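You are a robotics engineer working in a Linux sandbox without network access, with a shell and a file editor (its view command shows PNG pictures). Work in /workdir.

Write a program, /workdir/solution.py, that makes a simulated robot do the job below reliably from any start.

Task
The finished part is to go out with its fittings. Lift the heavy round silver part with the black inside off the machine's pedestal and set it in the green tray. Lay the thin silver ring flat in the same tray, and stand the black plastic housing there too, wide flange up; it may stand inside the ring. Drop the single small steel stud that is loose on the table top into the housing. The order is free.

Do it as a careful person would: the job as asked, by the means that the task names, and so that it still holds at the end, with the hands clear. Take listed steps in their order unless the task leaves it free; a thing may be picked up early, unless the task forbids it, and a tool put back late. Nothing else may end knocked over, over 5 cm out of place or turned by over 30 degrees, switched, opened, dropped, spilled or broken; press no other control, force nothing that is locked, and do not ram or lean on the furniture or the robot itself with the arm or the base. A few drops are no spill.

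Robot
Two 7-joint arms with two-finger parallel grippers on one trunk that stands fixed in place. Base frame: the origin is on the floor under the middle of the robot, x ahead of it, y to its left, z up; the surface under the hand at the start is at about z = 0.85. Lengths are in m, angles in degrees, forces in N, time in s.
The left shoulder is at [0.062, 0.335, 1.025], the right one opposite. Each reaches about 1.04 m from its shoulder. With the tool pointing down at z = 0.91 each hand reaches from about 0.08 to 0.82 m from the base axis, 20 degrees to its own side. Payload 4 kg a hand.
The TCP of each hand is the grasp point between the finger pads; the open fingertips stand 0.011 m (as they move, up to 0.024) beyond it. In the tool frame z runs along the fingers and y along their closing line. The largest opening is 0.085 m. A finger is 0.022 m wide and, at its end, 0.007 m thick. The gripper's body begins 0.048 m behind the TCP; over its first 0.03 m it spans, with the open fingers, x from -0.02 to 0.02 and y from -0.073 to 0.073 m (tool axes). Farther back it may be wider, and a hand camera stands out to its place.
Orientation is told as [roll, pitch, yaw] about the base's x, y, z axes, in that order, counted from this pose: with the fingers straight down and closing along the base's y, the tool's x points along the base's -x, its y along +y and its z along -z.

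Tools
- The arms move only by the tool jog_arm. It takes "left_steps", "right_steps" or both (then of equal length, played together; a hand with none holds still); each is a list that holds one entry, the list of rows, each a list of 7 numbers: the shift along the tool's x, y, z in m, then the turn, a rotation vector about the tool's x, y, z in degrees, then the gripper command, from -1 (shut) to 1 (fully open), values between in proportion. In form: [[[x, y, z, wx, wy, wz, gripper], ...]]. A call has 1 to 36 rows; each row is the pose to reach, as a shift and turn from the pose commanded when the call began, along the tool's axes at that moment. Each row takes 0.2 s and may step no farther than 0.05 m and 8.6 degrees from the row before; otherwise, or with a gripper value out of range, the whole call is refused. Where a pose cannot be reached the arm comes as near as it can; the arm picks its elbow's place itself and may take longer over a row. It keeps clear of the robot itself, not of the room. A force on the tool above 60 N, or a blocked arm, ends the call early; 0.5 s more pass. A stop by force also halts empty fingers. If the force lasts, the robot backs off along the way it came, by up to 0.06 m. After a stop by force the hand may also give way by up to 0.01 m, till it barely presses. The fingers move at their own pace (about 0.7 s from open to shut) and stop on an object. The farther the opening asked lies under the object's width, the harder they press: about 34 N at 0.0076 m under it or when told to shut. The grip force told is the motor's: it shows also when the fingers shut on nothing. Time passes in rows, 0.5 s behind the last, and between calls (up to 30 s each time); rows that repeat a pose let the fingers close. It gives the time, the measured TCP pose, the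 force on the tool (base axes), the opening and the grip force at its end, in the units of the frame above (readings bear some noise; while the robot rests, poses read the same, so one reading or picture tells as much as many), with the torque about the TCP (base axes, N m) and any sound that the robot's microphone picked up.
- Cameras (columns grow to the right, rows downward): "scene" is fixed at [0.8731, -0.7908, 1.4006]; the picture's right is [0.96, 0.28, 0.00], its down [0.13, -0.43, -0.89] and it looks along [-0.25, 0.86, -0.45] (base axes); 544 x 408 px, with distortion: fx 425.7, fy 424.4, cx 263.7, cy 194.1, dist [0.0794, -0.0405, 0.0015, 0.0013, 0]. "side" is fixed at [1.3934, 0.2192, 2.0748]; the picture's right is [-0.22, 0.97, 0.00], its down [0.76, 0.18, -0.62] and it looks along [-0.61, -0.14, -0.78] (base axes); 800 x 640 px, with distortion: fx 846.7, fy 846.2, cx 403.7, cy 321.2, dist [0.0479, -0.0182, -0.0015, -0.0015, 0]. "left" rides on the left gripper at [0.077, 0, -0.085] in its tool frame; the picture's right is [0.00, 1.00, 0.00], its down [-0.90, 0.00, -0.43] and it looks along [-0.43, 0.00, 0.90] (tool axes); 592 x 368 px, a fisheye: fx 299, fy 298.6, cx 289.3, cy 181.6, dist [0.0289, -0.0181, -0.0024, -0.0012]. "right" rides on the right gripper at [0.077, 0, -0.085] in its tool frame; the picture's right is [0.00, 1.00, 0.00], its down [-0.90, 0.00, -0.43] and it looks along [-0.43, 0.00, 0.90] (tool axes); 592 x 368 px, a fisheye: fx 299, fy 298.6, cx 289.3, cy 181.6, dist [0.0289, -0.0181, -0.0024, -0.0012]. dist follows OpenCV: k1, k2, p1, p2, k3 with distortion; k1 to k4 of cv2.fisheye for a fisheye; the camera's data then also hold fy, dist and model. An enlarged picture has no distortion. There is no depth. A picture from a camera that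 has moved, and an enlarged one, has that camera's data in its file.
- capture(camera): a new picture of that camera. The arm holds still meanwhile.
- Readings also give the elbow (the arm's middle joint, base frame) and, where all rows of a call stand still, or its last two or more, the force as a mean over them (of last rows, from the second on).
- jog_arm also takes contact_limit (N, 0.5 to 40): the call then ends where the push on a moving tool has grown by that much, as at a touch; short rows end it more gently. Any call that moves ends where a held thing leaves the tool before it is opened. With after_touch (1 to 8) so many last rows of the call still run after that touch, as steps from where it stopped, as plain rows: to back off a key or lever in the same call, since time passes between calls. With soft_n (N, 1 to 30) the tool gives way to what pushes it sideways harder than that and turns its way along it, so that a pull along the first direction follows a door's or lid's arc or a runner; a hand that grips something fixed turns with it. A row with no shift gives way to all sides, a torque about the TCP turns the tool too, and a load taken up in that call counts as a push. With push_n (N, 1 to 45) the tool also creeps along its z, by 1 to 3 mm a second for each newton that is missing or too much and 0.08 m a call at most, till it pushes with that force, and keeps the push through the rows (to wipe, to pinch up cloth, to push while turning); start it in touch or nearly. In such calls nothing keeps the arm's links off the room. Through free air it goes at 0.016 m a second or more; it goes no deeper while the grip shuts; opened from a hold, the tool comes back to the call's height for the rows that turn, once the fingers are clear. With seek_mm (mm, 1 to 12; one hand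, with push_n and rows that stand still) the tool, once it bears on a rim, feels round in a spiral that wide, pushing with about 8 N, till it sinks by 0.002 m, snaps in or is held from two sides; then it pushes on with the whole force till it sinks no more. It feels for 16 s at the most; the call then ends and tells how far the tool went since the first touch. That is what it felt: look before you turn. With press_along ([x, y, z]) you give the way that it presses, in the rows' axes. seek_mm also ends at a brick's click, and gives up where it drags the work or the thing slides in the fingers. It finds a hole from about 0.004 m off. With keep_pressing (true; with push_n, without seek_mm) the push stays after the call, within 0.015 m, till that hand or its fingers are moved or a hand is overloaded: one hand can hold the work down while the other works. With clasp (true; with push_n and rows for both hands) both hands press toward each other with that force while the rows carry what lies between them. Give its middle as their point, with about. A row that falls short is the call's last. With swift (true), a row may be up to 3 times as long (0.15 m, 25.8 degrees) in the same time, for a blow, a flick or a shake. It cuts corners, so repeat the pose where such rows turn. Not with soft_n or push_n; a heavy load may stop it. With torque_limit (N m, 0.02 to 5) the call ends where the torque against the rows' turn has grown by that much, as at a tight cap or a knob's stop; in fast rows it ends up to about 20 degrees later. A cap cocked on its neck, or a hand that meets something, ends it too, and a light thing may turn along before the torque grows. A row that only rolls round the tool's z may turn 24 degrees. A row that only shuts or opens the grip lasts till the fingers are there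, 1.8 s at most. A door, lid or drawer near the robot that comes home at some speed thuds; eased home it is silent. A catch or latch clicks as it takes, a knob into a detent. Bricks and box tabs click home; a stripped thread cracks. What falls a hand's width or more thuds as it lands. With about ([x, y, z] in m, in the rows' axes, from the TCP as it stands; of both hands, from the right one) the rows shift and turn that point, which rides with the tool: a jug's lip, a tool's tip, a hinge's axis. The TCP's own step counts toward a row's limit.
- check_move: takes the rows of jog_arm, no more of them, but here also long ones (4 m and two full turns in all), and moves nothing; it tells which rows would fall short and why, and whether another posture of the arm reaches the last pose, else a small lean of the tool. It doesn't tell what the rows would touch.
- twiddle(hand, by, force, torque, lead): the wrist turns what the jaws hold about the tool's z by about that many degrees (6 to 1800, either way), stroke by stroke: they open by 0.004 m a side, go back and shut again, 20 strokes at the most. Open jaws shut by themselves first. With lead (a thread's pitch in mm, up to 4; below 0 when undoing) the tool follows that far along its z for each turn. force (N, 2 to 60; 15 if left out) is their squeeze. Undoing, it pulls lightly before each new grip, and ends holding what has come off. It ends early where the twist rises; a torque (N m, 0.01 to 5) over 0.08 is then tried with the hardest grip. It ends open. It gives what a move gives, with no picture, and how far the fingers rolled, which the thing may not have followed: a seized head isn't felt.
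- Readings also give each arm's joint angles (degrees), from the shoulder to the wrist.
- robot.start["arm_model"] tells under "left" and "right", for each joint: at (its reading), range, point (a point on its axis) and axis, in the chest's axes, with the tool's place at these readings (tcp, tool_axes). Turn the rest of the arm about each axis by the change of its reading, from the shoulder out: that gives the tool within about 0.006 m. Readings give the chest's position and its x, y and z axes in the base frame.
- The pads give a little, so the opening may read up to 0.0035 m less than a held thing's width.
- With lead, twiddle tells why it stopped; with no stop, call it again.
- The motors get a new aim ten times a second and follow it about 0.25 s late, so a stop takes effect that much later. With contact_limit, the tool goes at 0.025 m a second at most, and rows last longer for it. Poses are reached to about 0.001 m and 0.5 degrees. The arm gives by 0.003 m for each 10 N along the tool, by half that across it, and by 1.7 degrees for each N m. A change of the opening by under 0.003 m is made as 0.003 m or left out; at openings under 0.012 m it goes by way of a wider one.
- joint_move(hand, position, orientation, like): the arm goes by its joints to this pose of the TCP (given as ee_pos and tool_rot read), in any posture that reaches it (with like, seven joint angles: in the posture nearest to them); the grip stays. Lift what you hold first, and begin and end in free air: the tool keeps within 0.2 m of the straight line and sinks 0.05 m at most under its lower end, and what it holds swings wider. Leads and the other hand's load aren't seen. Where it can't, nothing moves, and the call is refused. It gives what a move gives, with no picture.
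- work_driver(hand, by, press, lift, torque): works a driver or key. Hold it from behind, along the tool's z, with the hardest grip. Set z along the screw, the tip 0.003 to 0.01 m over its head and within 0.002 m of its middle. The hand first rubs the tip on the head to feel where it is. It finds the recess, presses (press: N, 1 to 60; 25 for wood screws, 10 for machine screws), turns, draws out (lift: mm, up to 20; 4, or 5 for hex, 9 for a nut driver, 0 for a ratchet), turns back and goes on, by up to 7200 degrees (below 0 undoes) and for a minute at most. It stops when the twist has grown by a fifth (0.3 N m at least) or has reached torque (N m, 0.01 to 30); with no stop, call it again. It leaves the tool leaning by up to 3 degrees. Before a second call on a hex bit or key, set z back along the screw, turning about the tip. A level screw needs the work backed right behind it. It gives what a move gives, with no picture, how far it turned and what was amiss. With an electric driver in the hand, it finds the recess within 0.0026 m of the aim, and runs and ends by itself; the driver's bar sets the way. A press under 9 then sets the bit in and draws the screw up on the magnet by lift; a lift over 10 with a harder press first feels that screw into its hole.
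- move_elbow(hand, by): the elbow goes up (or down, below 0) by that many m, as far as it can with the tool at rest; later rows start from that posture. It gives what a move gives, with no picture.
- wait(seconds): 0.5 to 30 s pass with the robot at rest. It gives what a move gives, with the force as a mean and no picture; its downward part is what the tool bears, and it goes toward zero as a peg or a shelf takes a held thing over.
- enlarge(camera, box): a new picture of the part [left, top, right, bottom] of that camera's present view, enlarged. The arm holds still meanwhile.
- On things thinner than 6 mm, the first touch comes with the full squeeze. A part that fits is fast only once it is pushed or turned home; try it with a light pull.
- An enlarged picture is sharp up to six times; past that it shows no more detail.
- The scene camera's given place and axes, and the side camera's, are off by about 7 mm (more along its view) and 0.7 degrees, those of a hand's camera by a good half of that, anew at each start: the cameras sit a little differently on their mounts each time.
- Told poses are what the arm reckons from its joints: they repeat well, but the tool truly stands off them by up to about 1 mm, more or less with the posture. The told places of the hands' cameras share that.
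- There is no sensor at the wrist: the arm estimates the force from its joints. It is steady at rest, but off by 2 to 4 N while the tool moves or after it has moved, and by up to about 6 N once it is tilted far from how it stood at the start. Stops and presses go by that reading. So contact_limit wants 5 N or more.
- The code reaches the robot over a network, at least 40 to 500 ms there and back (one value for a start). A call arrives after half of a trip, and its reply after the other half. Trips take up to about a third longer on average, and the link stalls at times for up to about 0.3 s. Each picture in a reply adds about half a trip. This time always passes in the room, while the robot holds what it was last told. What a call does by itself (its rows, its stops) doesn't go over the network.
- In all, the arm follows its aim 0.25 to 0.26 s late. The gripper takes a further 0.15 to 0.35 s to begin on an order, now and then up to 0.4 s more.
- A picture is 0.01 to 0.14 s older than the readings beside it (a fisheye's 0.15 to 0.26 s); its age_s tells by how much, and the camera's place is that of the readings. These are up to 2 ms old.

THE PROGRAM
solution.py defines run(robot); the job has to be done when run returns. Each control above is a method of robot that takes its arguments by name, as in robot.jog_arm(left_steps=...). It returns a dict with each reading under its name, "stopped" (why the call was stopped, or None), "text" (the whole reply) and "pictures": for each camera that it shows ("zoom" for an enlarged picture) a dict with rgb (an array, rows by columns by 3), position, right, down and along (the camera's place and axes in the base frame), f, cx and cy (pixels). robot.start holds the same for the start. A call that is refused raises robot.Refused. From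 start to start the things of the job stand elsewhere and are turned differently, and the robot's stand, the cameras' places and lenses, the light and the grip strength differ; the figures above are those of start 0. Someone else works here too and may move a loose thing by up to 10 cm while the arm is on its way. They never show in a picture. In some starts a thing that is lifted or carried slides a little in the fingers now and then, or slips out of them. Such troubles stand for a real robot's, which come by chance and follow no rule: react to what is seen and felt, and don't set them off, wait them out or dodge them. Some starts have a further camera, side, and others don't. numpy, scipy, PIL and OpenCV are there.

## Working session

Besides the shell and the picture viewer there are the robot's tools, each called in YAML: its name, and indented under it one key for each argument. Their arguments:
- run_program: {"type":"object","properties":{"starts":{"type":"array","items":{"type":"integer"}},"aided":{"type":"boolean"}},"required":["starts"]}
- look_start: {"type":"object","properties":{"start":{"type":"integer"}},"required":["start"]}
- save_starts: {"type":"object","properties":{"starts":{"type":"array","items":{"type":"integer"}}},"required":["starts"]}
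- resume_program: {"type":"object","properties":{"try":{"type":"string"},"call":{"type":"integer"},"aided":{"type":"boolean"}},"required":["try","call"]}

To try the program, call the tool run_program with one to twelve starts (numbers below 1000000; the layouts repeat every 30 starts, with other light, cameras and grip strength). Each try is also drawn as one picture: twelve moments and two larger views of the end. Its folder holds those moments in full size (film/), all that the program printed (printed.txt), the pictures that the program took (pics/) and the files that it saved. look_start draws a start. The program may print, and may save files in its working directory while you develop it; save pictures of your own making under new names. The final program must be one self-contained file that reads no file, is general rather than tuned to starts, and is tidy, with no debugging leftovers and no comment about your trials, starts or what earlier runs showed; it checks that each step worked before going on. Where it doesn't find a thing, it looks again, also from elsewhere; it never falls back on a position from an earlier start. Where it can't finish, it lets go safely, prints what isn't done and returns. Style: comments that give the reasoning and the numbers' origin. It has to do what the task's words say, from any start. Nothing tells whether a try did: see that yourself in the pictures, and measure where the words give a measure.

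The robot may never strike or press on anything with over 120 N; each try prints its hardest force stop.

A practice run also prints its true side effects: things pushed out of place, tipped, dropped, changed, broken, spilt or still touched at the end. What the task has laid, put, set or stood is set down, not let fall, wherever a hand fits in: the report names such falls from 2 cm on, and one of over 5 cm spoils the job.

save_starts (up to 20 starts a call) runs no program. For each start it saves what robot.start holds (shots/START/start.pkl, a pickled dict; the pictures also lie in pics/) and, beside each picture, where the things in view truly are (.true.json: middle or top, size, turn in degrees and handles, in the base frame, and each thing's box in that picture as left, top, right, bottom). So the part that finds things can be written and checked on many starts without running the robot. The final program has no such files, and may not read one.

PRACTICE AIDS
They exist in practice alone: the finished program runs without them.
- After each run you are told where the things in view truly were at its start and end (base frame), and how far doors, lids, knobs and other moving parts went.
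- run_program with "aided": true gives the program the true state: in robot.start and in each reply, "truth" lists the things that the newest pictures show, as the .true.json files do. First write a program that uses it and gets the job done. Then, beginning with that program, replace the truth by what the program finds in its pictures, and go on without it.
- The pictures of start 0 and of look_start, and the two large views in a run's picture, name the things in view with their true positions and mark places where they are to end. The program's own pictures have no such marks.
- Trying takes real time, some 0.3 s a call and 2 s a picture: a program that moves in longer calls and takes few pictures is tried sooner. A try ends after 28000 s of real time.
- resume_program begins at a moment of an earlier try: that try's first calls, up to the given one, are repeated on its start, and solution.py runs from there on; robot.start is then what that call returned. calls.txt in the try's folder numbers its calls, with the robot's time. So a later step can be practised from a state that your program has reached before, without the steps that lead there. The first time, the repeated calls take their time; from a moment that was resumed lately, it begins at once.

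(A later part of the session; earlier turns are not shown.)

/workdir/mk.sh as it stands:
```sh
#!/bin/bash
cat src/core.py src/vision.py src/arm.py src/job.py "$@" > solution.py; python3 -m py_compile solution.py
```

```bash
cd /workdir && cat src/arm.py
```

```text
# ---------------------------------------------------------------------------------------------------- arms

TOOL_DOWN = np.diag([-1.0, 1.0, -1.0])  # tool axes at the orientation [0, 0, 0]
WRIST_BACK = 0.3095                     # from the TCP to the wrist's middle
# The machine's nozzle hangs down to z = 1.295 from x = 0.61 on, so a wrist that is high stays nearer than this.
WRIST_AHEAD = 0.47
CLEAR_HEIGHT = 1.0                      # TCP height at which the fingers clear the housing, the tallest loose thing


def tool(roll, lean=0.0, toward=None):
    """Tool axes with the camera on the side `roll` and the fingers leaned from straight down toward `toward`."""
    toward = roll if toward is None else toward
    return spin(lean * unit(toward - 90)) @ spin((roll - 180) * UP) @ TOOL_DOWN


def wrist_of(hand):
    return hand([0, 0, -WRIST_BACK])


class Arm:
    """One arm, moved by poses in the base frame, with its hand camera."""

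    def __init__(self, robot, side):
        self.robot, self.side = robot, side
        self.outward = 1 if side == "left" else -1
        # The last joint turns the camera from the robot's side (180) by way of the inner side to the far one.
        self.rolls = 180 + 90 * self.outward, 180 + 180 * self.outward
        self.mid_roll = 180 + 140 * self.outward
        self.shoulder = np.array([0.062, 0.335 * self.outward, 1.025])
        self.mount = np.zeros(6)
        self.opening = FULL_OPENING
        self.read(robot.start)
        self.aim = self.hand

    def read(self, reply):
        turn = Rotation.from_euler("xyz", reply[self.side + "_tool_rot"], degrees=True)
        self.hand = Pose(reply[self.side + "_ee_pos"], turn.as_matrix() @ TOOL_DOWN)
        self.width = float(reply[self.side + "_grip_width"])
        self.joints, self.elbow = reply[self.side + "_joint angles"], reply[self.side + "_elbow"]

    def lean_and_roll(self, axes):
        """Split an orientation into the fingers' lean (a rotation vector) and the camera's side (an azimuth)."""
        pivot = np.cross(-UP, axes[:, 2])
        lean = pivot / max(np.linalg.norm(pivot), 1e-9) * np.degrees(np.arccos(np.clip(-axes[2, 2], -1, 1)))
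        return lean, self.mid_roll + wrap(azimuth_of(spin(-lean) @ axes[:, 0]) - self.mid_roll)

    def move(self, *waypoints, step=0.04, turn=7.5, touch=None):
        """Go straight from pose to pose, by `step` and `turn` a row. False if stopped or out of reach."""
        poses = []
        for a, b in zip((self.aim, *waypoints), waypoints):
            (lean_a, roll_a), (lean_b, roll_b) = self.lean_and_roll(a.axes), self.lean_and_roll(b.axes)
            angle = np.linalg.norm(lean_b - lean_a) + abs(roll_b - roll_a)
            count = int(np.ceil(max(np.linalg.norm(b.origin - a.origin) / step, angle / turn) - 1e-3))
            poses += [Pose(a.origin + s * (b.origin - a.origin),
                           spin(lean_a + s * (lean_b - lean_a)) @ tool(roll_a + s * (roll_b - roll_a)))
                      for s in np.linspace(0, 1, count + 1)[1:]]
        rows = min(36, int(170 / turn))  # a call stays under half a turn, beyond which a rotation vector flips
        return all(self.play(poses[i:i + rows], touch) for i in range(0, len(poses), rows))

    def play(self, poses, touch=None):
        grip = float(np.clip(2 * self.opening / FULL_OPENING - 1, -1, 1))
        rows = [[*self.aim.local(pose.origin).tolist(),
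                 *Rotation.from_matrix(self.aim.axes.T @ pose.axes).as_rotvec(degrees=True).tolist(), grip] for pose in poses]
        limit = {} if touch is None else {"contact_limit": touch}
        reply = self.robot.jog_arm(**{self.side + "_steps": [rows]}, **limit)
        self.read(reply)
        # After a stop or a row out of reach the robot counts on from where the tool is, not from the row.
        if reply["stopped"] or "out of reach" in reply["text"]:
            self.aim = self.hand
            return not reply["stopped"] and np.linalg.norm(self.hand.origin - poses[-1].origin) < 0.003
        self.aim = poses[-1]
        return True

    def travel(self, goal):
        """Take an empty hand to a pose: out from under the nozzle, up, across, down, and in again."""
        start, end = (hand.nudged([-max(wrist_of(hand)[0] - WRIST_AHEAD, 0), 0, 0, 0, 0, 0]) for hand in (self.aim, goal))
        up, over = (hand.moved_to(at(hand.origin, max(hand.origin[2], CLEAR_HEIGHT))) for hand in (start, end))
        if not self.move(start, up, over):
            self.move(self.aim.raised(0.03))
            self.straighten()
            self.move(over)
        self.straighten()
        return self.move(end, goal)

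    def straighten(self, swing=0):
        """With the elbow above the shoulder, joints 1 and 3 trade turns till one of them is at its end. So the arm is
        put back in its plain posture, where joint 1 points to the wrist and joints 3 and 5 are straight, or in one
        with the elbow `swing` degrees inward of that."""
        if abs(self.joints[2] - swing) < 30 and abs(self.joints[4]) < 90:
            return
        self.move(self.aim.raised(max(CLEAR_HEIGHT + 0.07 - self.aim.origin[2], 0)))  # a joint move may dip by 0.05 m
        reach = wrist_of(self.aim) - self.shoulder
        heading, bend = azimuth_of(reach), self.joints[3]
        upper = np.degrees(np.arctan2(np.hypot(*reach[:2]), reach[2])) - bend / 2
        roll = self.lean_and_roll(self.aim.axes)[1]
        like = [0.7 * swing - self.outward * heading, upper, swing, bend, 0, 70, 180 - self.outward * (roll - 180 - heading)]
        turn = Rotation.from_matrix(self.aim.axes @ TOOL_DOWN).as_euler("xyz", degrees=True)
        try:
            reply = self.robot.joint_move(hand=self.side, position=self.aim.origin.tolist(), orientation=turn.tolist(), like=like)
        except self.robot.Refused:
            return
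        self.read(reply)
        if reply["stopped"]:
            self.aim = self.hand

    def feel(self, goal, touch):
        """Go slowly to a pose, up to a push of `touch` newtons; gives how far before it the hand was stopped."""
        self.move(goal, step=0.004, touch=touch)
        return np.linalg.norm(self.hand.origin - goal.origin)

    def jaws(self, opening):
        self.opening = opening
        self.play([self.aim] * 3)

    def holds(self):
        """Whether there is something between the fingers, once they have had time to shut."""
        if self.opening > 0:
            return False
        self.jaws(0)
        return self.width > 0.003

    def swing_elbow(self, height):
        self.read(self.robot.move_elbow(hand=self.side, by=float(height - self.elbow[2])))

    def stand_by(self):
        """Wait high up on the arm's own side, with the tray in view. What is still held is first put down."""
        if self.holds():
            self.feel(self.aim.moved_to(at(self.aim.origin, TABLE + 0.027)), touch=7)
            self.jaws(self.width + 0.008)
            self.move(self.aim.raised(0.06), step=0.01)
        self.opening = FULL_OPENING
        self.travel(Pose([0.33, 0.36 * self.outward, 1.17], tool(180, 20, toward=-90 * self.outward)))

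    def look(self):
        """A picture once the arm is still: it is 0.2 s older than the pose that it is labelled with."""
        self.read(self.robot.wait(seconds=0.5))
        return View(self.robot.capture(camera=self.side)["pictures"][self.side], self.mount, self.width)

    def look_at(self, point, roll, distance):
        """A picture with the fingers aimed at `point`; they lean as needed to keep the wrist in free room."""
        out = np.clip(point[1] * self.outward, -0.08, 0.42)
        way = at(point, 0) - [np.clip(point[0], 0.25, WRIST_AHEAD), out * self.outward, 0]
        lean = np.degrees(np.arcsin(min(np.linalg.norm(way) / (distance + WRIST_BACK), 0.5)))
        axes = tool(roll, lean, toward=azimuth_of(way))
        self.opening = FULL_OPENING
        self.travel(Pose(point - distance * axes[:, 2], axes))
        return self.look()

    def look_down(self, point, height):
        """A picture with the camera straight above `point`."""
        axes = tool(self.rolls[0], CAMERA_SLANT)
        self.opening = FULL_OPENING
        self.travel(Pose(point + height * UP - axes @ CAMERA_AT, axes))
        return self.look()

    def zoom(self, view, point, radius):
        """The ball about `point`, enlarged from the present view."""
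        reach = view.focal[0] * radius / np.linalg.norm(point - view.position)
        size = np.array(view.rgb.shape[1::-1]) - 1
        middle = np.clip(view.project(point), 20, size - 20)
        box = np.r_[np.maximum(middle - reach, 0), np.minimum(middle + reach, size)]
        reply = self.robot.enlarge(camera=self.side, box=[int(b) for b in box])
        return View(reply["pictures"]["zoom"], self.mount, self.width)
```

```bash
cd /workdir && cat src/job.py
```

```text
# ---------------------------------------------------------------------------------------------------- the job

ATTEMPTS = 5
FAR, NEAR = 0.27, 0.16  # from the TCP to what is looked at
# The tray is 0.344 long inside. The ring (0.168 across) with the housing in it takes one half, the part (0.15) the other.
RING_RADIUS, PART_RADIUS = 0.084, 0.075
RING_PLACE, HOUSING_PLACE, PART_PLACE = (np.array([along, 0, TRAY_FLOOR]) for along in (0.082, 0.087, -0.089))
BESIDE = np.array([0.29, 0, 0])  # room on the table beyond each end of the tray
CARRY = 0.046            # a thing's foot is carried this far over the table: 22 mm over the tray's rim, and no long fall
MACHINE = 0.73           # the x at which the machine begins, with its cable chain
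CHAIN_TOP, PEDESTAL = 0.944, 0.962
HUB, HUB_LEAN = 0.04 * UP, 47    # where the fingers hold the part's hub; leaned more, they lie on its rim and miss it
HUB_WIDTHS = 0.059, 0.066         # the hub reads 0.062; less, and the fingers have only its rounded edge
HOMEWARD = 203           # the azimuth from the pedestal along which the load on the right shoulder falls fastest


def on_machine(point):
    return point[0] > MACHINE and point[2] > CHAIN_TOP - 0.02


def on_table(*spots):
    return [upright(at(spot, TABLE)) for spot in spots]


def best_sighting(view, shape, surface, radius):
    """The thing's pose in one picture, or None."""
    pose, share = best_fit([view], shape, search(view, shape, surface, radius, 3), TILTED)
    note("sighting", shape.name, pose, share)
    return pose if share > 0.5 else None


def tray_in(view, middle):
    """The tray's pose in one picture, with its x toward the robot's left, or None."""
    tray = fit([view], TRAY, TRAY.whole, search(view, TRAY, *on_table(middle), 0.22, 1)[0], TURNED, (0.012, 0.006, 0.003))
    return upright(tray.origin, tray.yaw % 180) if support([view], TRAY, tray) > 0.3 else None


def unmoved(view, shape, pose):
    seen = fit([view], shape, shape.whole, pose, SHIFTED)
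    note("unmoved", shape.name, seen, round(support([view], shape, seen), 2), round(apart(seen.origin, pose.origin), 4))
    return apart(seen.origin, pose.origin) < 0.005 and support([view], shape, seen) > 0.4


def hoses_inside(views, ring):
    """Whether both views show yellow hose within the ring."""
    inside = plan_grid(ring(RING.middle), 0.068, 0.001)
    yellow = np.min([view.sample("yellow", inside) for view in views], 0) > 0.25
    return np.any(yellow & (np.linalg.norm(inside - ring(RING.middle), axis=-1) < 0.068))


def lifted(pose):
    return upright(at(pose.origin, TABLE + CARRY), pose.yaw)


class Job:
    def __init__(self, robot):
        self.right, self.left = Arm(robot, "right"), Arm(robot, "left")
        self.tray = None
        self.poses = {}       # where each thing was last
        self.pedestal = None

    def other(self, arm):
        return self.left if arm is self.right else self.right

    # ------------------------------------------------------------------------------------------------ the tray

    def calibrate(self, arm):
        """Find the tray and how the hand's camera sits, from four views at different turns and heights."""
        self.other(arm).stand_by()
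        for spot in ([0.36, 0], [0.36, 0.12 * arm.outward], [0.44, -0.08 * arm.outward]):
            views = [arm.look_at(at(spot, TABLE + TRAY_RIM), 180, FAR)]
            tray = tray_in(views[0], spot)
            if tray is None:
                continue
            views.append(arm.look_at(tray([-0.11 * arm.outward, -0.04, TRAY_RIM]), 180, 0.13))
            views.append(arm.look_at(tray([0.13 * arm.outward, 0, TRAY_RIM]), arm.rolls[0], 0.09))
            views.append(arm.look_at(tray([0, 0.03, TRAY_RIM]), arm.rolls[1], FAR))
            tray = fit(views, TRAY, TRAY.whole, tray, TURNED, (0.016, 0.008, 0.004, 0.002, 0.002), calibrate=True)
            note("calibrated", TRAY.name, tray, views[0].mount, support(views, TRAY, tray))
            if support(views, TRAY, tray) > 0.75:
                arm.mount, self.tray = views[0].mount, tray
                return
        raise Trouble("the green tray was not found")

    def watch_tray(self, arm):
        """Follow the tray if green shows well outside it. The view is from afar, so small differences are left alone."""
        view = arm.look()
        grid = plan_grid(self.tray(TRAY.middle), 0.3, 0.002)
        stray = np.sum((view.sample("green", grid) > 0.25) & (self.wall_distance(grid) > 0.03))
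        if stray > 100:
            self.tray = tray_in(view, self.tray.origin) or self.tray
            note("watch", TRAY.name, self.tray, stray)

    def wall_distance(self, points):
        """Level distance from the middle of the tray's 8 mm wall; below zero inside."""
        beyond = np.abs(self.tray.local(points)[..., :2]) - (TRAY_ROOM + 0.004)
        return np.linalg.norm(np.maximum(beyond, 0), axis=-1) + np.minimum(beyond.max(-1), 0)

    def floor_under(self, point):
        return PEDESTAL if on_machine(point) else TABLE + TRAY_FLOOR * (self.wall_distance(point) < 0)

    def squeeze(self, hand, opening):
        """By how much the fingertips come nearer than 4 mm to the tray's wall."""
        corners = [[x, side * (opening / 2 + y), fingertip(opening)] for x in (-0.011, 0.011) for y in (0, 0.008) for side in (-1, 1)]
        return max(0.008 - np.abs(self.wall_distance(hand(corners))).min(), 0)

    def in_tray(self, pose, radius):
        """Whether a round thing rests level on the tray's floor."""
        return pose.tilt < 0.1 and self.wall_distance(pose.origin) < -radius

    def in_own_half(self, pose, radius):
        """The same for the ring or the housing, which also have to leave the part 3 mm of room."""
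        return self.in_tray(pose, radius - 0.002) and self.tray.local(pose.origin)[0] > 0.0725

    # ------------------------------------------------------------------------------------------------ finding

    def measure(self, views, shape, guess):
        """A thing's pose from enlarged views, or None. It may lie on something, as on the tray's rim. What is level
        within the fit's scatter counts as level."""
        middle = guess(shape.middle)
        foot = at(middle, self.floor_under(guess.origin))
        starts = [guess] + [search(views[0], shape, upright(foot + height * UP), 0.03, 1)[0] for height in (0, TRAY_RIM / 2, TRAY_RIM)]
        pose, share = best_fit(views, shape, [best_fit(views, shape, starts, TILTED)[0]], TILTED)
        note("measured", shape.name, pose, share)
        if share < 0.55:
            return None
        floor = self.floor_under(pose.origin)
        if pose.tilt < 4.5 and abs(pose.origin[2] - floor) < 0.007:
            pose = fit(views, shape, shape.whole, upright(at(pose(shape.middle), floor), pose.yaw), SHIFTED)
        self.poses[shape] = pose
        if shape is RING and hoses_inside(views, pose):
            raise Trouble("the ring lies round hoses that go into the table, and cannot be taken without undoing them")
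        return pose

    def find(self, arm, shape, surfaces):
        """Look where the thing was last, then on the other surfaces, each from two sides; measure it from close by."""
        last = on_table(np.minimum(self.poses[shape].origin, [0.66, 1, 1])) if shape in self.poses else []
        for surface in last + surfaces:
            for roll in arm.rolls[::-1]:
                guess = best_sighting(arm.look_at(surface(shape.middle), roll, FAR), shape, surface, 0.22)
                if guess:
                    middle = guess(shape.middle)
                    pose = self.measure([arm.zoom(arm.look_at(middle, r, NEAR), middle, 0.11) for r in arm.rolls], shape, guess)
                    if pose:
                        return pose
        raise Trouble(f"the {shape.name} was not found")

    # ------------------------------------------------------------------------------------------------ handling

    def grasp(self, arm, hand, widths, short=0.005):
        """Feel the way to the pose `hand`, or to a touch at most `short` before it, and shut. False, with the fingers
        open and back where they were, if they do not stop at a width within `widths`."""
        start, opening = arm.aim, arm.opening
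        if arm.feel(hand, touch=7) < short:
            arm.jaws(0)
            if widths[0] < arm.width < widths[1]:
                return True
            arm.jaws(opening)
        arm.move(start, step=0.01)
        return False

    def pick(self, arm, thing, grip, opening, hover, widths, still_there, short=0.005):
        """Go to `hover` over a thing, see that nobody has moved it meanwhile, and grasp it."""
        arm.opening = opening
        return arm.travel(thing @ grip.raised(hover)) and still_there(arm.look()) and self.grasp(arm, thing @ grip, widths, short)

    def carry(self, arm, *hands):
        """Move gently with a thing in the fingers. False if it is gone or the hand was stopped."""
        held = arm.width
        return arm.move(*hands, step=0.015, turn=4) and arm.width > held / 2

    def in_hand(self, arm, shape, grip):
        """The grip as it is now. Things slide in the fingers, mostly by swinging down about them."""
        expected = arm.hand @ grip.inverse()
        views = [arm.zoom(arm.look(), expected(shape.middle), 0.1)]
        pivot = unit(azimuth_of(expected.origin - arm.hand.origin) + 90)
        swung = [Pose(arm.hand.origin, spin(angle * pivot) @ arm.hand.axes) @ grip.inverse() for angle in range(0, 40, 5)]
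        pose = max((fit(views, shape, shape.whole, start, FREE) for start in swung), key=lambda p: support(views, shape, p))
        note("in hand", shape.name, pose, support(views, shape, pose), pose(shape.middle) - expected(shape.middle))
        return pose.inverse() @ arm.hand if support(views, shape, pose) > 0.65 else grip

    def bring(self, arm, shape, grip, path, place, yaw):
        """Carry a thing through the poses `path` to over `place` (tray axes), and there aim it anew; where the way
        ends early, just level it. Gives the grip. The ring's bead shines too unevenly to be measured from so near."""

        def over_place():
            return upright(at(self.tray(place), TABLE + CARRY), yaw)

        arrived = all(self.carry(arm, pose @ grip) for pose in [*path, over_place()])
        if arm.holds():
            self.watch_tray(self.other(arm))
            grip = grip if shape is RING else self.in_hand(arm, shape, grip)
            self.carry(arm, (over_place() if arrived else lifted(arm.aim @ grip.inverse())) @ grip)
        return grip

    def set_down(self, arm, shape, grip, opening, rise, touch=8):
        """Set down what is still held, straight below the hand, and take the fingers up and away."""
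        if arm.holds():
            foot = (arm.aim @ grip.inverse()).origin
            arm.feel(arm.aim.raised(self.floor_under(foot) - foot[2]), touch)
            arm.jaws(opening)
        self.poses[shape] = arm.hand @ grip.inverse()
        arm.move(arm.aim.raised(rise), step=0.01)

    # ------------------------------------------------------------------------------------------------ ring

    def ring_grip(self, side):
        """Across the wall, right down to its foot and leaning out like the domed wall: so the ring hangs level."""
        axes = tool(side - 90, 11, toward=side)
        return Pose(0.079 * unit(side) + 0.003 * UP - fingertip(0.025) * axes[:, 2], axes)

    def lay_ring(self):
        arm = self.right
        self.left.stand_by()
        for _ in range(ATTEMPTS):
            ring = self.find(arm, RING, on_table([0.58, -0.18], [0.42, -0.33], self.tray.origin))
            self.watch_tray(self.left)
            if self.in_own_half(ring, RING_RADIUS):
                return

            # The side toward the robot keeps the hand off the machine; tabs and the tray's wall are in the way.
            def cost(way):
                on_tab = np.abs(wrap(way - ring.yaw - RING_TABS)).min() < 20
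                return abs(way - 195) + 1000 * on_tab + 2e4 * self.squeeze(ring @ self.ring_grip(way - ring.yaw), 0.025)

            side = min(range(100, 276, 3), key=cost) - ring.yaw
            grip = self.ring_grip(side)
            if self.pick(arm, ring, grip, 0.025, 0.036, (0.004, 0.013), lambda view: unmoved(view, RING, ring)):
                # It comes in along the tray, clear of the hoses. There the outer finger has room only toward the middle.
                place, yaw = self.tray(RING_PLACE), min(self.tray.yaw + 160, 270) - side
                path = [lifted(ring), upright([place[0], min(ring.origin[1], place[1]), TABLE + CARRY], (ring.yaw + yaw) / 2)]
                grip = self.bring(arm, RING, grip, path, RING_PLACE, yaw)
                self.set_down(arm, RING, grip, 0.025, 0.036)
        raise Trouble("the ring does not lie in the tray")

    def ring_in_place(self):
        """Check the ring by the arc that shows beside the housing, seen from the part's half of the tray."""
        arm, laid = self.right, upright(self.poses[RING].origin, self.tray.yaw)
        views = [arm.zoom(arm.look_at(self.tray(PART_PLACE), 0, NEAR), laid([-0.05, 0, 0.016]), 0.09)]
        ring = fit(views, RING_ARC, RING_ARC.whole, search(views[0], RING_ARC, laid, 0.012, 1)[0], SHIFTED)
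        note("arc", RING.name, ring, support(views, RING_ARC, ring))
        return support(views, RING_ARC, ring) > 0.5 and self.in_own_half(ring, RING_RADIUS - 0.003)

    # ------------------------------------------------------------------------------------------------ housing

    def find_housing(self):
        self.right.stand_by()
        housing = self.find(self.left, HOUSING, on_table([0.40, 0.32], self.tray.origin, [0.35, 0.48]))
        self.watch_tray(self.right)
        return housing

    def move_housing(self, housing, place):
        """One finger goes in the bore and one outside the rim, where the flange runs level across them and the tube
        is hidden under it: so the bore's edge is pressed midway against the rim's wall, and the housing hangs level."""
        arm, roll = self.left, 180 + housing.yaw % 180
        grip = Pose([0, 0.056, 0.081], tool(roll - housing.yaw))
        if self.pick(arm, housing, grip, 0.06, 0.058, (0.027, 0.036), lambda view: unmoved(view, HOUSING, housing)):
            # Its lug would stand in the part's way, so it is turned off the tray's middle.
            turns = np.arange(180, 360, 5) - roll
            turn = min(turns[np.abs(wrap(housing.yaw + turns + LUG_SIDE - self.tray.yaw)) < 115], key=abs)
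            grip = self.bring(arm, HOUSING, grip, [lifted(housing)], place, housing.yaw + turn)
            self.set_down(arm, HOUSING, grip, 0.06, 0.058)

    def stand_housing(self):
        for _ in range(ATTEMPTS):
            housing = self.find_housing()
            if self.in_own_half(housing, 0.05):
                return
            self.move_housing(housing, HOUSING_PLACE)
        raise Trouble("the housing does not stand in the tray")

    # ------------------------------------------------------------------------------------------------ stud

    def open_table(self, points):
        """Where a loose stud can be: not on the machine, its hoses and sensors, the tray's rim, or the other things."""
        x, y = points[..., 0], points[..., 1]
        free = (x < MACHINE) & ((x < 0.56) | (y < -0.09)) & (np.abs(self.wall_distance(points)) > 0.008)
        for shape, pose in self.poses.items():
            free &= np.linalg.norm((points - pose.origin)[..., :2], axis=-1) > shape.radius + 0.02
        return free

    def find_stud(self, places):
        """The stud's head: a light spot that two close views agree on, and that stands off the surface."""
        arm = self.right
        for spot in places:
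            for roll in arm.rolls:
                grid = plan_grid(at(spot, TABLE + 0.012), 0.25, 0.001)
                score = stud_spots(arm.look_at(at(spot, TABLE), roll, FAR), grid) * self.open_table(grid)
                for peak in peaks(score, 2):
                    note("spot", STUD_NAME, upright(grid[peak]), score[peak])
                    head = self.measure_stud(grid[peak]) if score[peak] > 0.15 else None
                    if head is not None:
                        return head
        raise Trouble("the stud was not found")

    def measure_stud(self, guess):
        arm, floor = self.right, self.floor_under(guess)
        views = [arm.zoom(arm.look_at(guess, roll, 0.13), guess, 0.05) for roll in arm.rolls]
        found = []
        for height in np.arange(-0.004, 0.03, 0.002):
            grid = plan_grid(at(guess, floor + height), 0.04, 0.001)
            score = np.sqrt(np.prod([np.maximum(stud_spots(view, grid), 0) for view in views], 0))
            found += [(score[peak], grid[peak]) for peak in peaks(score, 1)]
        score, head = max(found, key=lambda f: f[0])
        note("stud", STUD_NAME, upright(head), score)
        return head if score > 0.15 and 0.003 < head[2] - floor < 0.025 else None

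    def stud_inside(self):
        """Look straight down the housing's tube for something small and light on its floor."""
        arm, floor = self.right, self.poses[HOUSING](TUBE + 0.012 * UP)
        grid = plan_grid(floor, 0.05, 0.001)
        score = spots(arm.zoom(arm.look_down(floor, 0.25), floor, 0.06), grid, 5)
        score = np.sort(score[np.linalg.norm(grid - floor, axis=-1) < 0.036])[-10]
        note("inside", STUD_NAME, None, score)
        return score > 0.4

    def drop_stud(self):
        arm = self.right
        if HOUSING not in self.poses or self.poses[HOUSING].tilt > 20:
            raise Trouble("the stud has no standing housing to go into")
        self.left.stand_by()
        places = [[0.42, -0.28], [0.42, -0.48], [0.52, -0.12], self.tray(PART_PLACE)]
        for _ in range(ATTEMPTS):
            head = self.find_stud(places)
            hands = [Pose(at(head, self.floor_under(head) + 0.0265), tool(roll)) for roll in (90, 0, 45, 135)]
            hand = min(hands, key=lambda hand: self.squeeze(hand, 0.05))

            def still_there(view):
                return stud_spots(view, plan_grid(head, 0.025, 0.001))[21:30, 21:30].max() > 0.1

            if not self.pick(arm, upright(np.zeros(3)), hand, 0.05, 0.036, (0.004, 0.024), still_there):
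                continue
            # It is carried low as far as it can be, so that it would not bounce away if it slipped.
            housing = self.poses[HOUSING]
            beside, bore = housing.origin - 0.15 * self.tray.axes[:, 0], housing([0, 0, 0.06] + TUBE / 2)
            way = [hand.moved_to(at(point, height)) for point, height in
                   ((head, TABLE + 0.06), (beside, TABLE + 0.06), (beside, CLEAR_HEIGHT), (bore, CLEAR_HEIGHT))]
            if self.carry(arm, *way) and unmoved(arm.look(), HOUSING, housing):
                if arm.feel(hand.moved_to(at(bore, housing.origin[2] + 0.067)), touch=7) < 0.015:
                    arm.jaws(0.028)
                arm.move(way[-1], step=0.01)
            if arm.holds():  # the housing is not where it was: put the stud back and see to the housing first
                self.carry(arm, arm.aim.moved_to(way[2].origin), way[1], way[0])
                self.stand_housing()
                self.left.stand_by()
                continue
            places = [arm.hand.origin] + places
            if self.stud_inside():
                return
        raise Trouble("the stud is not in the housing")

    # ------------------------------------------------------------------------------------------------ part
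    # The pedestal stands so far out that only leaning fingers reach it, and the shoulder cannot quite lift the part there.
    # The shoulder is loaded least with the elbow swung inward, down to 1.18 m.

    def find_on_machine(self):
        """The part's pose on the machine, or None."""
        arm = self.right

        def look(point, back):
            arm.move(Pose(at(point - np.array([back, 0, 0]), 1.09), tool(0, HUB_LEAN)))
            return arm.look()

        arm.opening = FULL_OPENING
        if arm.aim.origin[0] < MACHINE:
            arm.travel(Pose([0.66, -0.11, 1.10], tool(0, 40)))
            arm.straighten(swing=45)
        for spot in np.array([[0.94, -0.11, PEDESTAL], [0.86, -0.12, PEDESTAL], [0.98, -0.15, PEDESTAL]]):
            view = look(spot, 0.14)
            guess = best_sighting(view, PART, upright(spot), 0.14)
            if guess and on_machine(guess.origin):
                middle = guess(PART.middle)
                views = [arm.zoom(view, middle, 0.1)]
                views.append(arm.zoom(look(middle, 0.07), middle, 0.1))
                part = self.measure(views, PART, guess)
                if part and on_machine(part.origin):
                    arm.swing_elbow(1.18)
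                    self.pedestal = part.origin if self.pedestal is None else self.pedestal
                    return part
        self.leave_machine()
        return None

    def leave_machine(self):
        """Straight back over the cable chain; then the fingers turn left, so that the wrist stays bent as the elbow
        comes up. False if the part is lost on the way."""
        arm = self.right
        _, y, z = arm.aim.origin
        held = self.carry(arm, Pose([0.75, y, z], tool(0, HUB_LEAN)), Pose([0.62, y, z], tool(35, HUB_LEAN)))
        if held and arm.elbow[2] < 1.35:
            arm.swing_elbow(1.38)
        return held

    def slide_part(self, part):
        """Where the hub is out of reach, take the part by its right wall and slide it to the front of the pedestal."""
        arm = self.right
        hand = Pose(part.origin + 0.0645 * unit(-102) - 0.004 * unit(-12) + 0.038 * UP, tool(-12, 52))
        arm.jaws(0.03)
        arm.move(hand.raised(0.049), step=0.02)
        if self.grasp(arm, hand, (0.012, 0.028), short=0.02):
            arm.move(arm.aim.moved_to(arm.aim.origin + self.pedestal + 0.052 * unit(HOMEWARD) - part.origin), step=0.004)
            arm.jaws(0.03)
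            arm.move(arm.aim.raised(0.038), step=0.01)

    def lift_off_machine(self, grip):
        """Keep pulling upward. While the hand does not follow, slide the part to the pedestal's edge (65 mm from its
        middle), and from there on also lean the hand further, which brings the wrist nearer to the shoulder."""
        arm = self.right
        top, lean, stuck = arm.hand.origin[2] + 0.042, HUB_LEAN + (arm.hand @ grip.inverse()).tilt, False
        for _ in range(20):
            to_edge = 0.055 - apart((arm.hand @ grip.inverse()).origin, self.pedestal)
            shift = stuck * np.clip(to_edge, 0.005, 0.025) * unit(HOMEWARD)
            lean = min(lean + 2.6 * (stuck and to_edge < 0.005), 70)
            arm.move(Pose(at(arm.aim.origin + shift, arm.hand.origin[2] + 0.012), tool(0, lean)), step=0.006)
            stuck = arm.hand.origin[2] < arm.aim.origin[2] - 0.005
            if arm.width < 0.05 or arm.hand.origin[2] > top:
                break
        return arm.width > 0.05 and not stuck

    def take_from_machine(self, part):
        """Take the part by its hub with leaning fingers, which touch down 11 mm before the pose asked, and bring it."""
        arm = self.right
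        hand = part @ turned(-part.yaw) @ Pose([-0.0064, 0, 0.038], tool(0, HUB_LEAN))
        arm.jaws(0.069)
        if arm.move(hand.raised(0.045), step=0.02) and self.grasp(arm, hand, HUB_WIDTHS, short=0.016):
            grip = part.inverse() @ arm.hand
            if self.lift_off_machine(grip) and self.leave_machine():
                # In the tray the fingers point so that the wrist, 0.226 m behind them, is 0.42 m ahead with room to bend.
                yaw = part.yaw + np.degrees(np.arccos(np.clip((self.tray(PART_PLACE)[0] - 0.42) / 0.226, -0.6, 0.6)))
                low = lifted(arm.aim @ grip.inverse())
                grip = self.bring(arm, PART, grip, [low], PART_PLACE, yaw)
            self.set_down(arm, PART, grip, 0.072, 0.06, touch=22)

    def take_from_table(self, part, place):
        """Take the part by its hub with the fingers along its axis, each in a gap between two spokes, and bring it."""
        arm = self.right
        roll = min(part.yaw + 90 + np.arange(-300, 300, 60), key=lambda roll: abs(roll - 20))
        grip = Pose(0.038 * UP, tool(roll - part.yaw))
        if self.pick(arm, part, grip, 0.074, 0.045, HUB_WIDTHS, lambda view: unmoved(view, PART, part), short=0.008):
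            grip = part.inverse() @ arm.hand
            clear = part @ upright(0.025 * UP)  # if it leans on the chain, it comes away from it before it is levelled
            level = upright(at(clear(HUB) - [0.04 * (part.tilt > 20), 0, 0], max(clear.origin[2], TABLE + CARRY)), part.yaw)
            grip = self.bring(arm, PART, grip, [clear, level, lifted(level)], place, part.yaw)
            self.set_down(arm, PART, grip, 0.074, 0.05, touch=22)

    def make_room(self):
        """If the ring has been pushed into the part's half, lift the housing out and lay both anew."""
        self.left.stand_by()
        if RING in self.poses and self.in_tray(self.poses[RING], 0.05) and not self.ring_in_place():
            self.move_housing(self.find_housing(), BESIDE)
            self.lay_ring()
            self.stand_housing()
            self.left.stand_by()

    def set_part(self):
        arm = self.right
        self.make_room()
        for _ in range(ATTEMPTS + 2):
            part = None
            if PART not in self.poses or self.poses[PART].origin[0] > MACHINE - 0.02:
                part = self.find_on_machine()
            if part is None:
                surfaces = on_table([0.6, -0.15], self.tray.origin)
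                if self.pedestal is not None:  # fallen off the chain, 0.18 m before the pedestal, it leans against it
                    surfaces.insert(0, Pose(at(self.pedestal - [0.215, 0.02, 0], TABLE + 0.053), spin([0, -45, 0])))
                part = self.find(arm, PART, surfaces)
            self.watch_tray(self.left)
            if self.in_tray(part, PART_RADIUS - 0.002):
                return
            if apart(part.origin, self.tray(PART_PLACE)) < 0.02:  # it rests on something in its place
                self.take_from_table(part, -BESIDE)
                self.make_room()
            elif not on_machine(part.origin):
                self.take_from_table(part, PART_PLACE)
            elif part.origin[0] > 0.955:
                self.slide_part(part)
            else:
                self.take_from_machine(part)
        raise Trouble("the round part is not in the tray")


def run(robot):
    job = Job(robot)

    def attempt(step, *arguments):
        try:
            step(*arguments)
            return True
        except (Trouble, robot.Refused) as trouble:
            print("Not done:", trouble)
            return False

    if attempt(job.calibrate, job.left) and attempt(job.calibrate, job.right):
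        for step in (job.lay_ring, job.stand_housing, job.drop_stud, job.set_part):
            attempt(step)
    for arm in (job.right, job.left):
        attempt(arm.stand_by)
```

```bash
cd /workdir && ./mk.sh debug.py && cat debug.py && cat pr.sh && tail -5 solution.py
```

```text
# ---- development hooks
STUD_NAME="stud"
def _p(*a):
    with open('log.txt','a') as f: print(*a,file=f)
np.set_printoptions(precision=4,suppress=True,linewidth=220)
TRUTH={}; NOW=[0.0]
NAMES={'green tray':'outfeed tray','ring':'bezel ring','housing':'plastic housing','round part':'round part','stud':'spare stud'}
def _t(t): return f"[{t['centre'][0]:.3f},{t['centre'][1]:.3f},{t['centre'][2]:.3f}] t{t.get('tilt')} y{t.get('yaw')}"
def note(tag,name,pose,*more):
    t=TRUTH.get(NAMES[name])
    _p(f"{NOW[0]:6.1f} {tag} {name}:",pose and f"{pose.origin} t{pose.tilt:.1f} y{pose.yaw:.1f}",*[np.round(m,4) for m in more],'| true',t and _t(t))
class Spy:
    def __init__(s,robot): s.robot=robot; s.start=robot.start; s.Refused=robot.Refused; s.n=0; s.j={}; s.take(robot.start)
    def take(s,r):
        NOW[0]=r.get('time_s',NOW[0])
        for t in r.get('truth',[]) or []:
            if 'centre' in t and t['name'] in NAMES.values() and 'size' in t: TRUTH[t['name']]=t
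    def __getattr__(s,name):
        def call(**kw):
            try: r=getattr(s.robot,name)(**kw)
            except s.robot.Refused as e: _p('REFUSED',name,e); raise
            s.n+=1; s.take(r)
            if name=='joint_move': _p(f"{NOW[0]:6.1f} #{s.n} jm",kw['hand'][0],np.round(kw['position'],2),np.round(s.j.get(kw['hand'],0)),'->',np.round(r[kw['hand']+'_joint angles']),r['stopped'] or '',np.round((np.array(r[kw['hand']+'_ee_pos'])-kw['position'])*1000,1))
            for h in ('left','right'):
                if h+'_joint angles' in r: s.j[h]=r[h+'_joint angles']
            if name in ('jog_arm','move_elbow'):
                side=kw.get('hand') or ('left' if 'left_steps' in kw else 'right')
                shut=name=='jog_arm' and kw[side+'_steps'][0][0][6]<-0.9
                oor='out of reach' in r['text']
                if shut or r['stopped'] or oor or name=='move_elbow' or 'sound' in r['text'].lower():
                    extra=[l for l in r['text'].split('\n') if 'sound' in l.lower() or 'out of reach' in l]
                    _p(f"{NOW[0]:6.1f}   #{s.n} {side[0]} {np.array(r[side+'_ee_pos'])} {r[side+'_tool_rot']} w{r[side+'_grip_width']} g{r[side+'_grip_force']} F{r[side+'_force']}",(r['stopped'] or '')[:90],[e.replace('hand out of reach, approached as far as the arm can','OOR')[:150] for e in extra] or '', np.round(r[side+'_joint angles']).astype(int).tolist())
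            return r
        return call
_run=run
def run(robot): _run(Spy(robot))
#!/bin/bash
# pr.sh NNN_startS
cut -c1-260 runs/$1/log.txt | sed 's/stopped in row/ST/; s/ (\(left\|right\) hand)//; s/the force on the tool changed by as much as was asked[^[]*/touch /; s/; the commanded[^[]*/ /; s/   */ /g' | grep -v " jm "
                    _p(f"{NOW[0]:6.1f}   #{s.n} {side[0]} {np.array(r[side+'_ee_pos'])} {r[side+'_tool_rot']} w{r[side+'_grip_width']} g{r[side+'_grip_force']} F{r[side+'_force']}",(r['stopped'] or '')[:90],[e.replace('hand out of reach, approached as far as the arm can','OOR')[:150] for e in extra] or '', np.round(r[side+'_joint angles']).astype(int).tolist())
            return r
        return call
_run=run
def run(robot): _run(Spy(robot))
```

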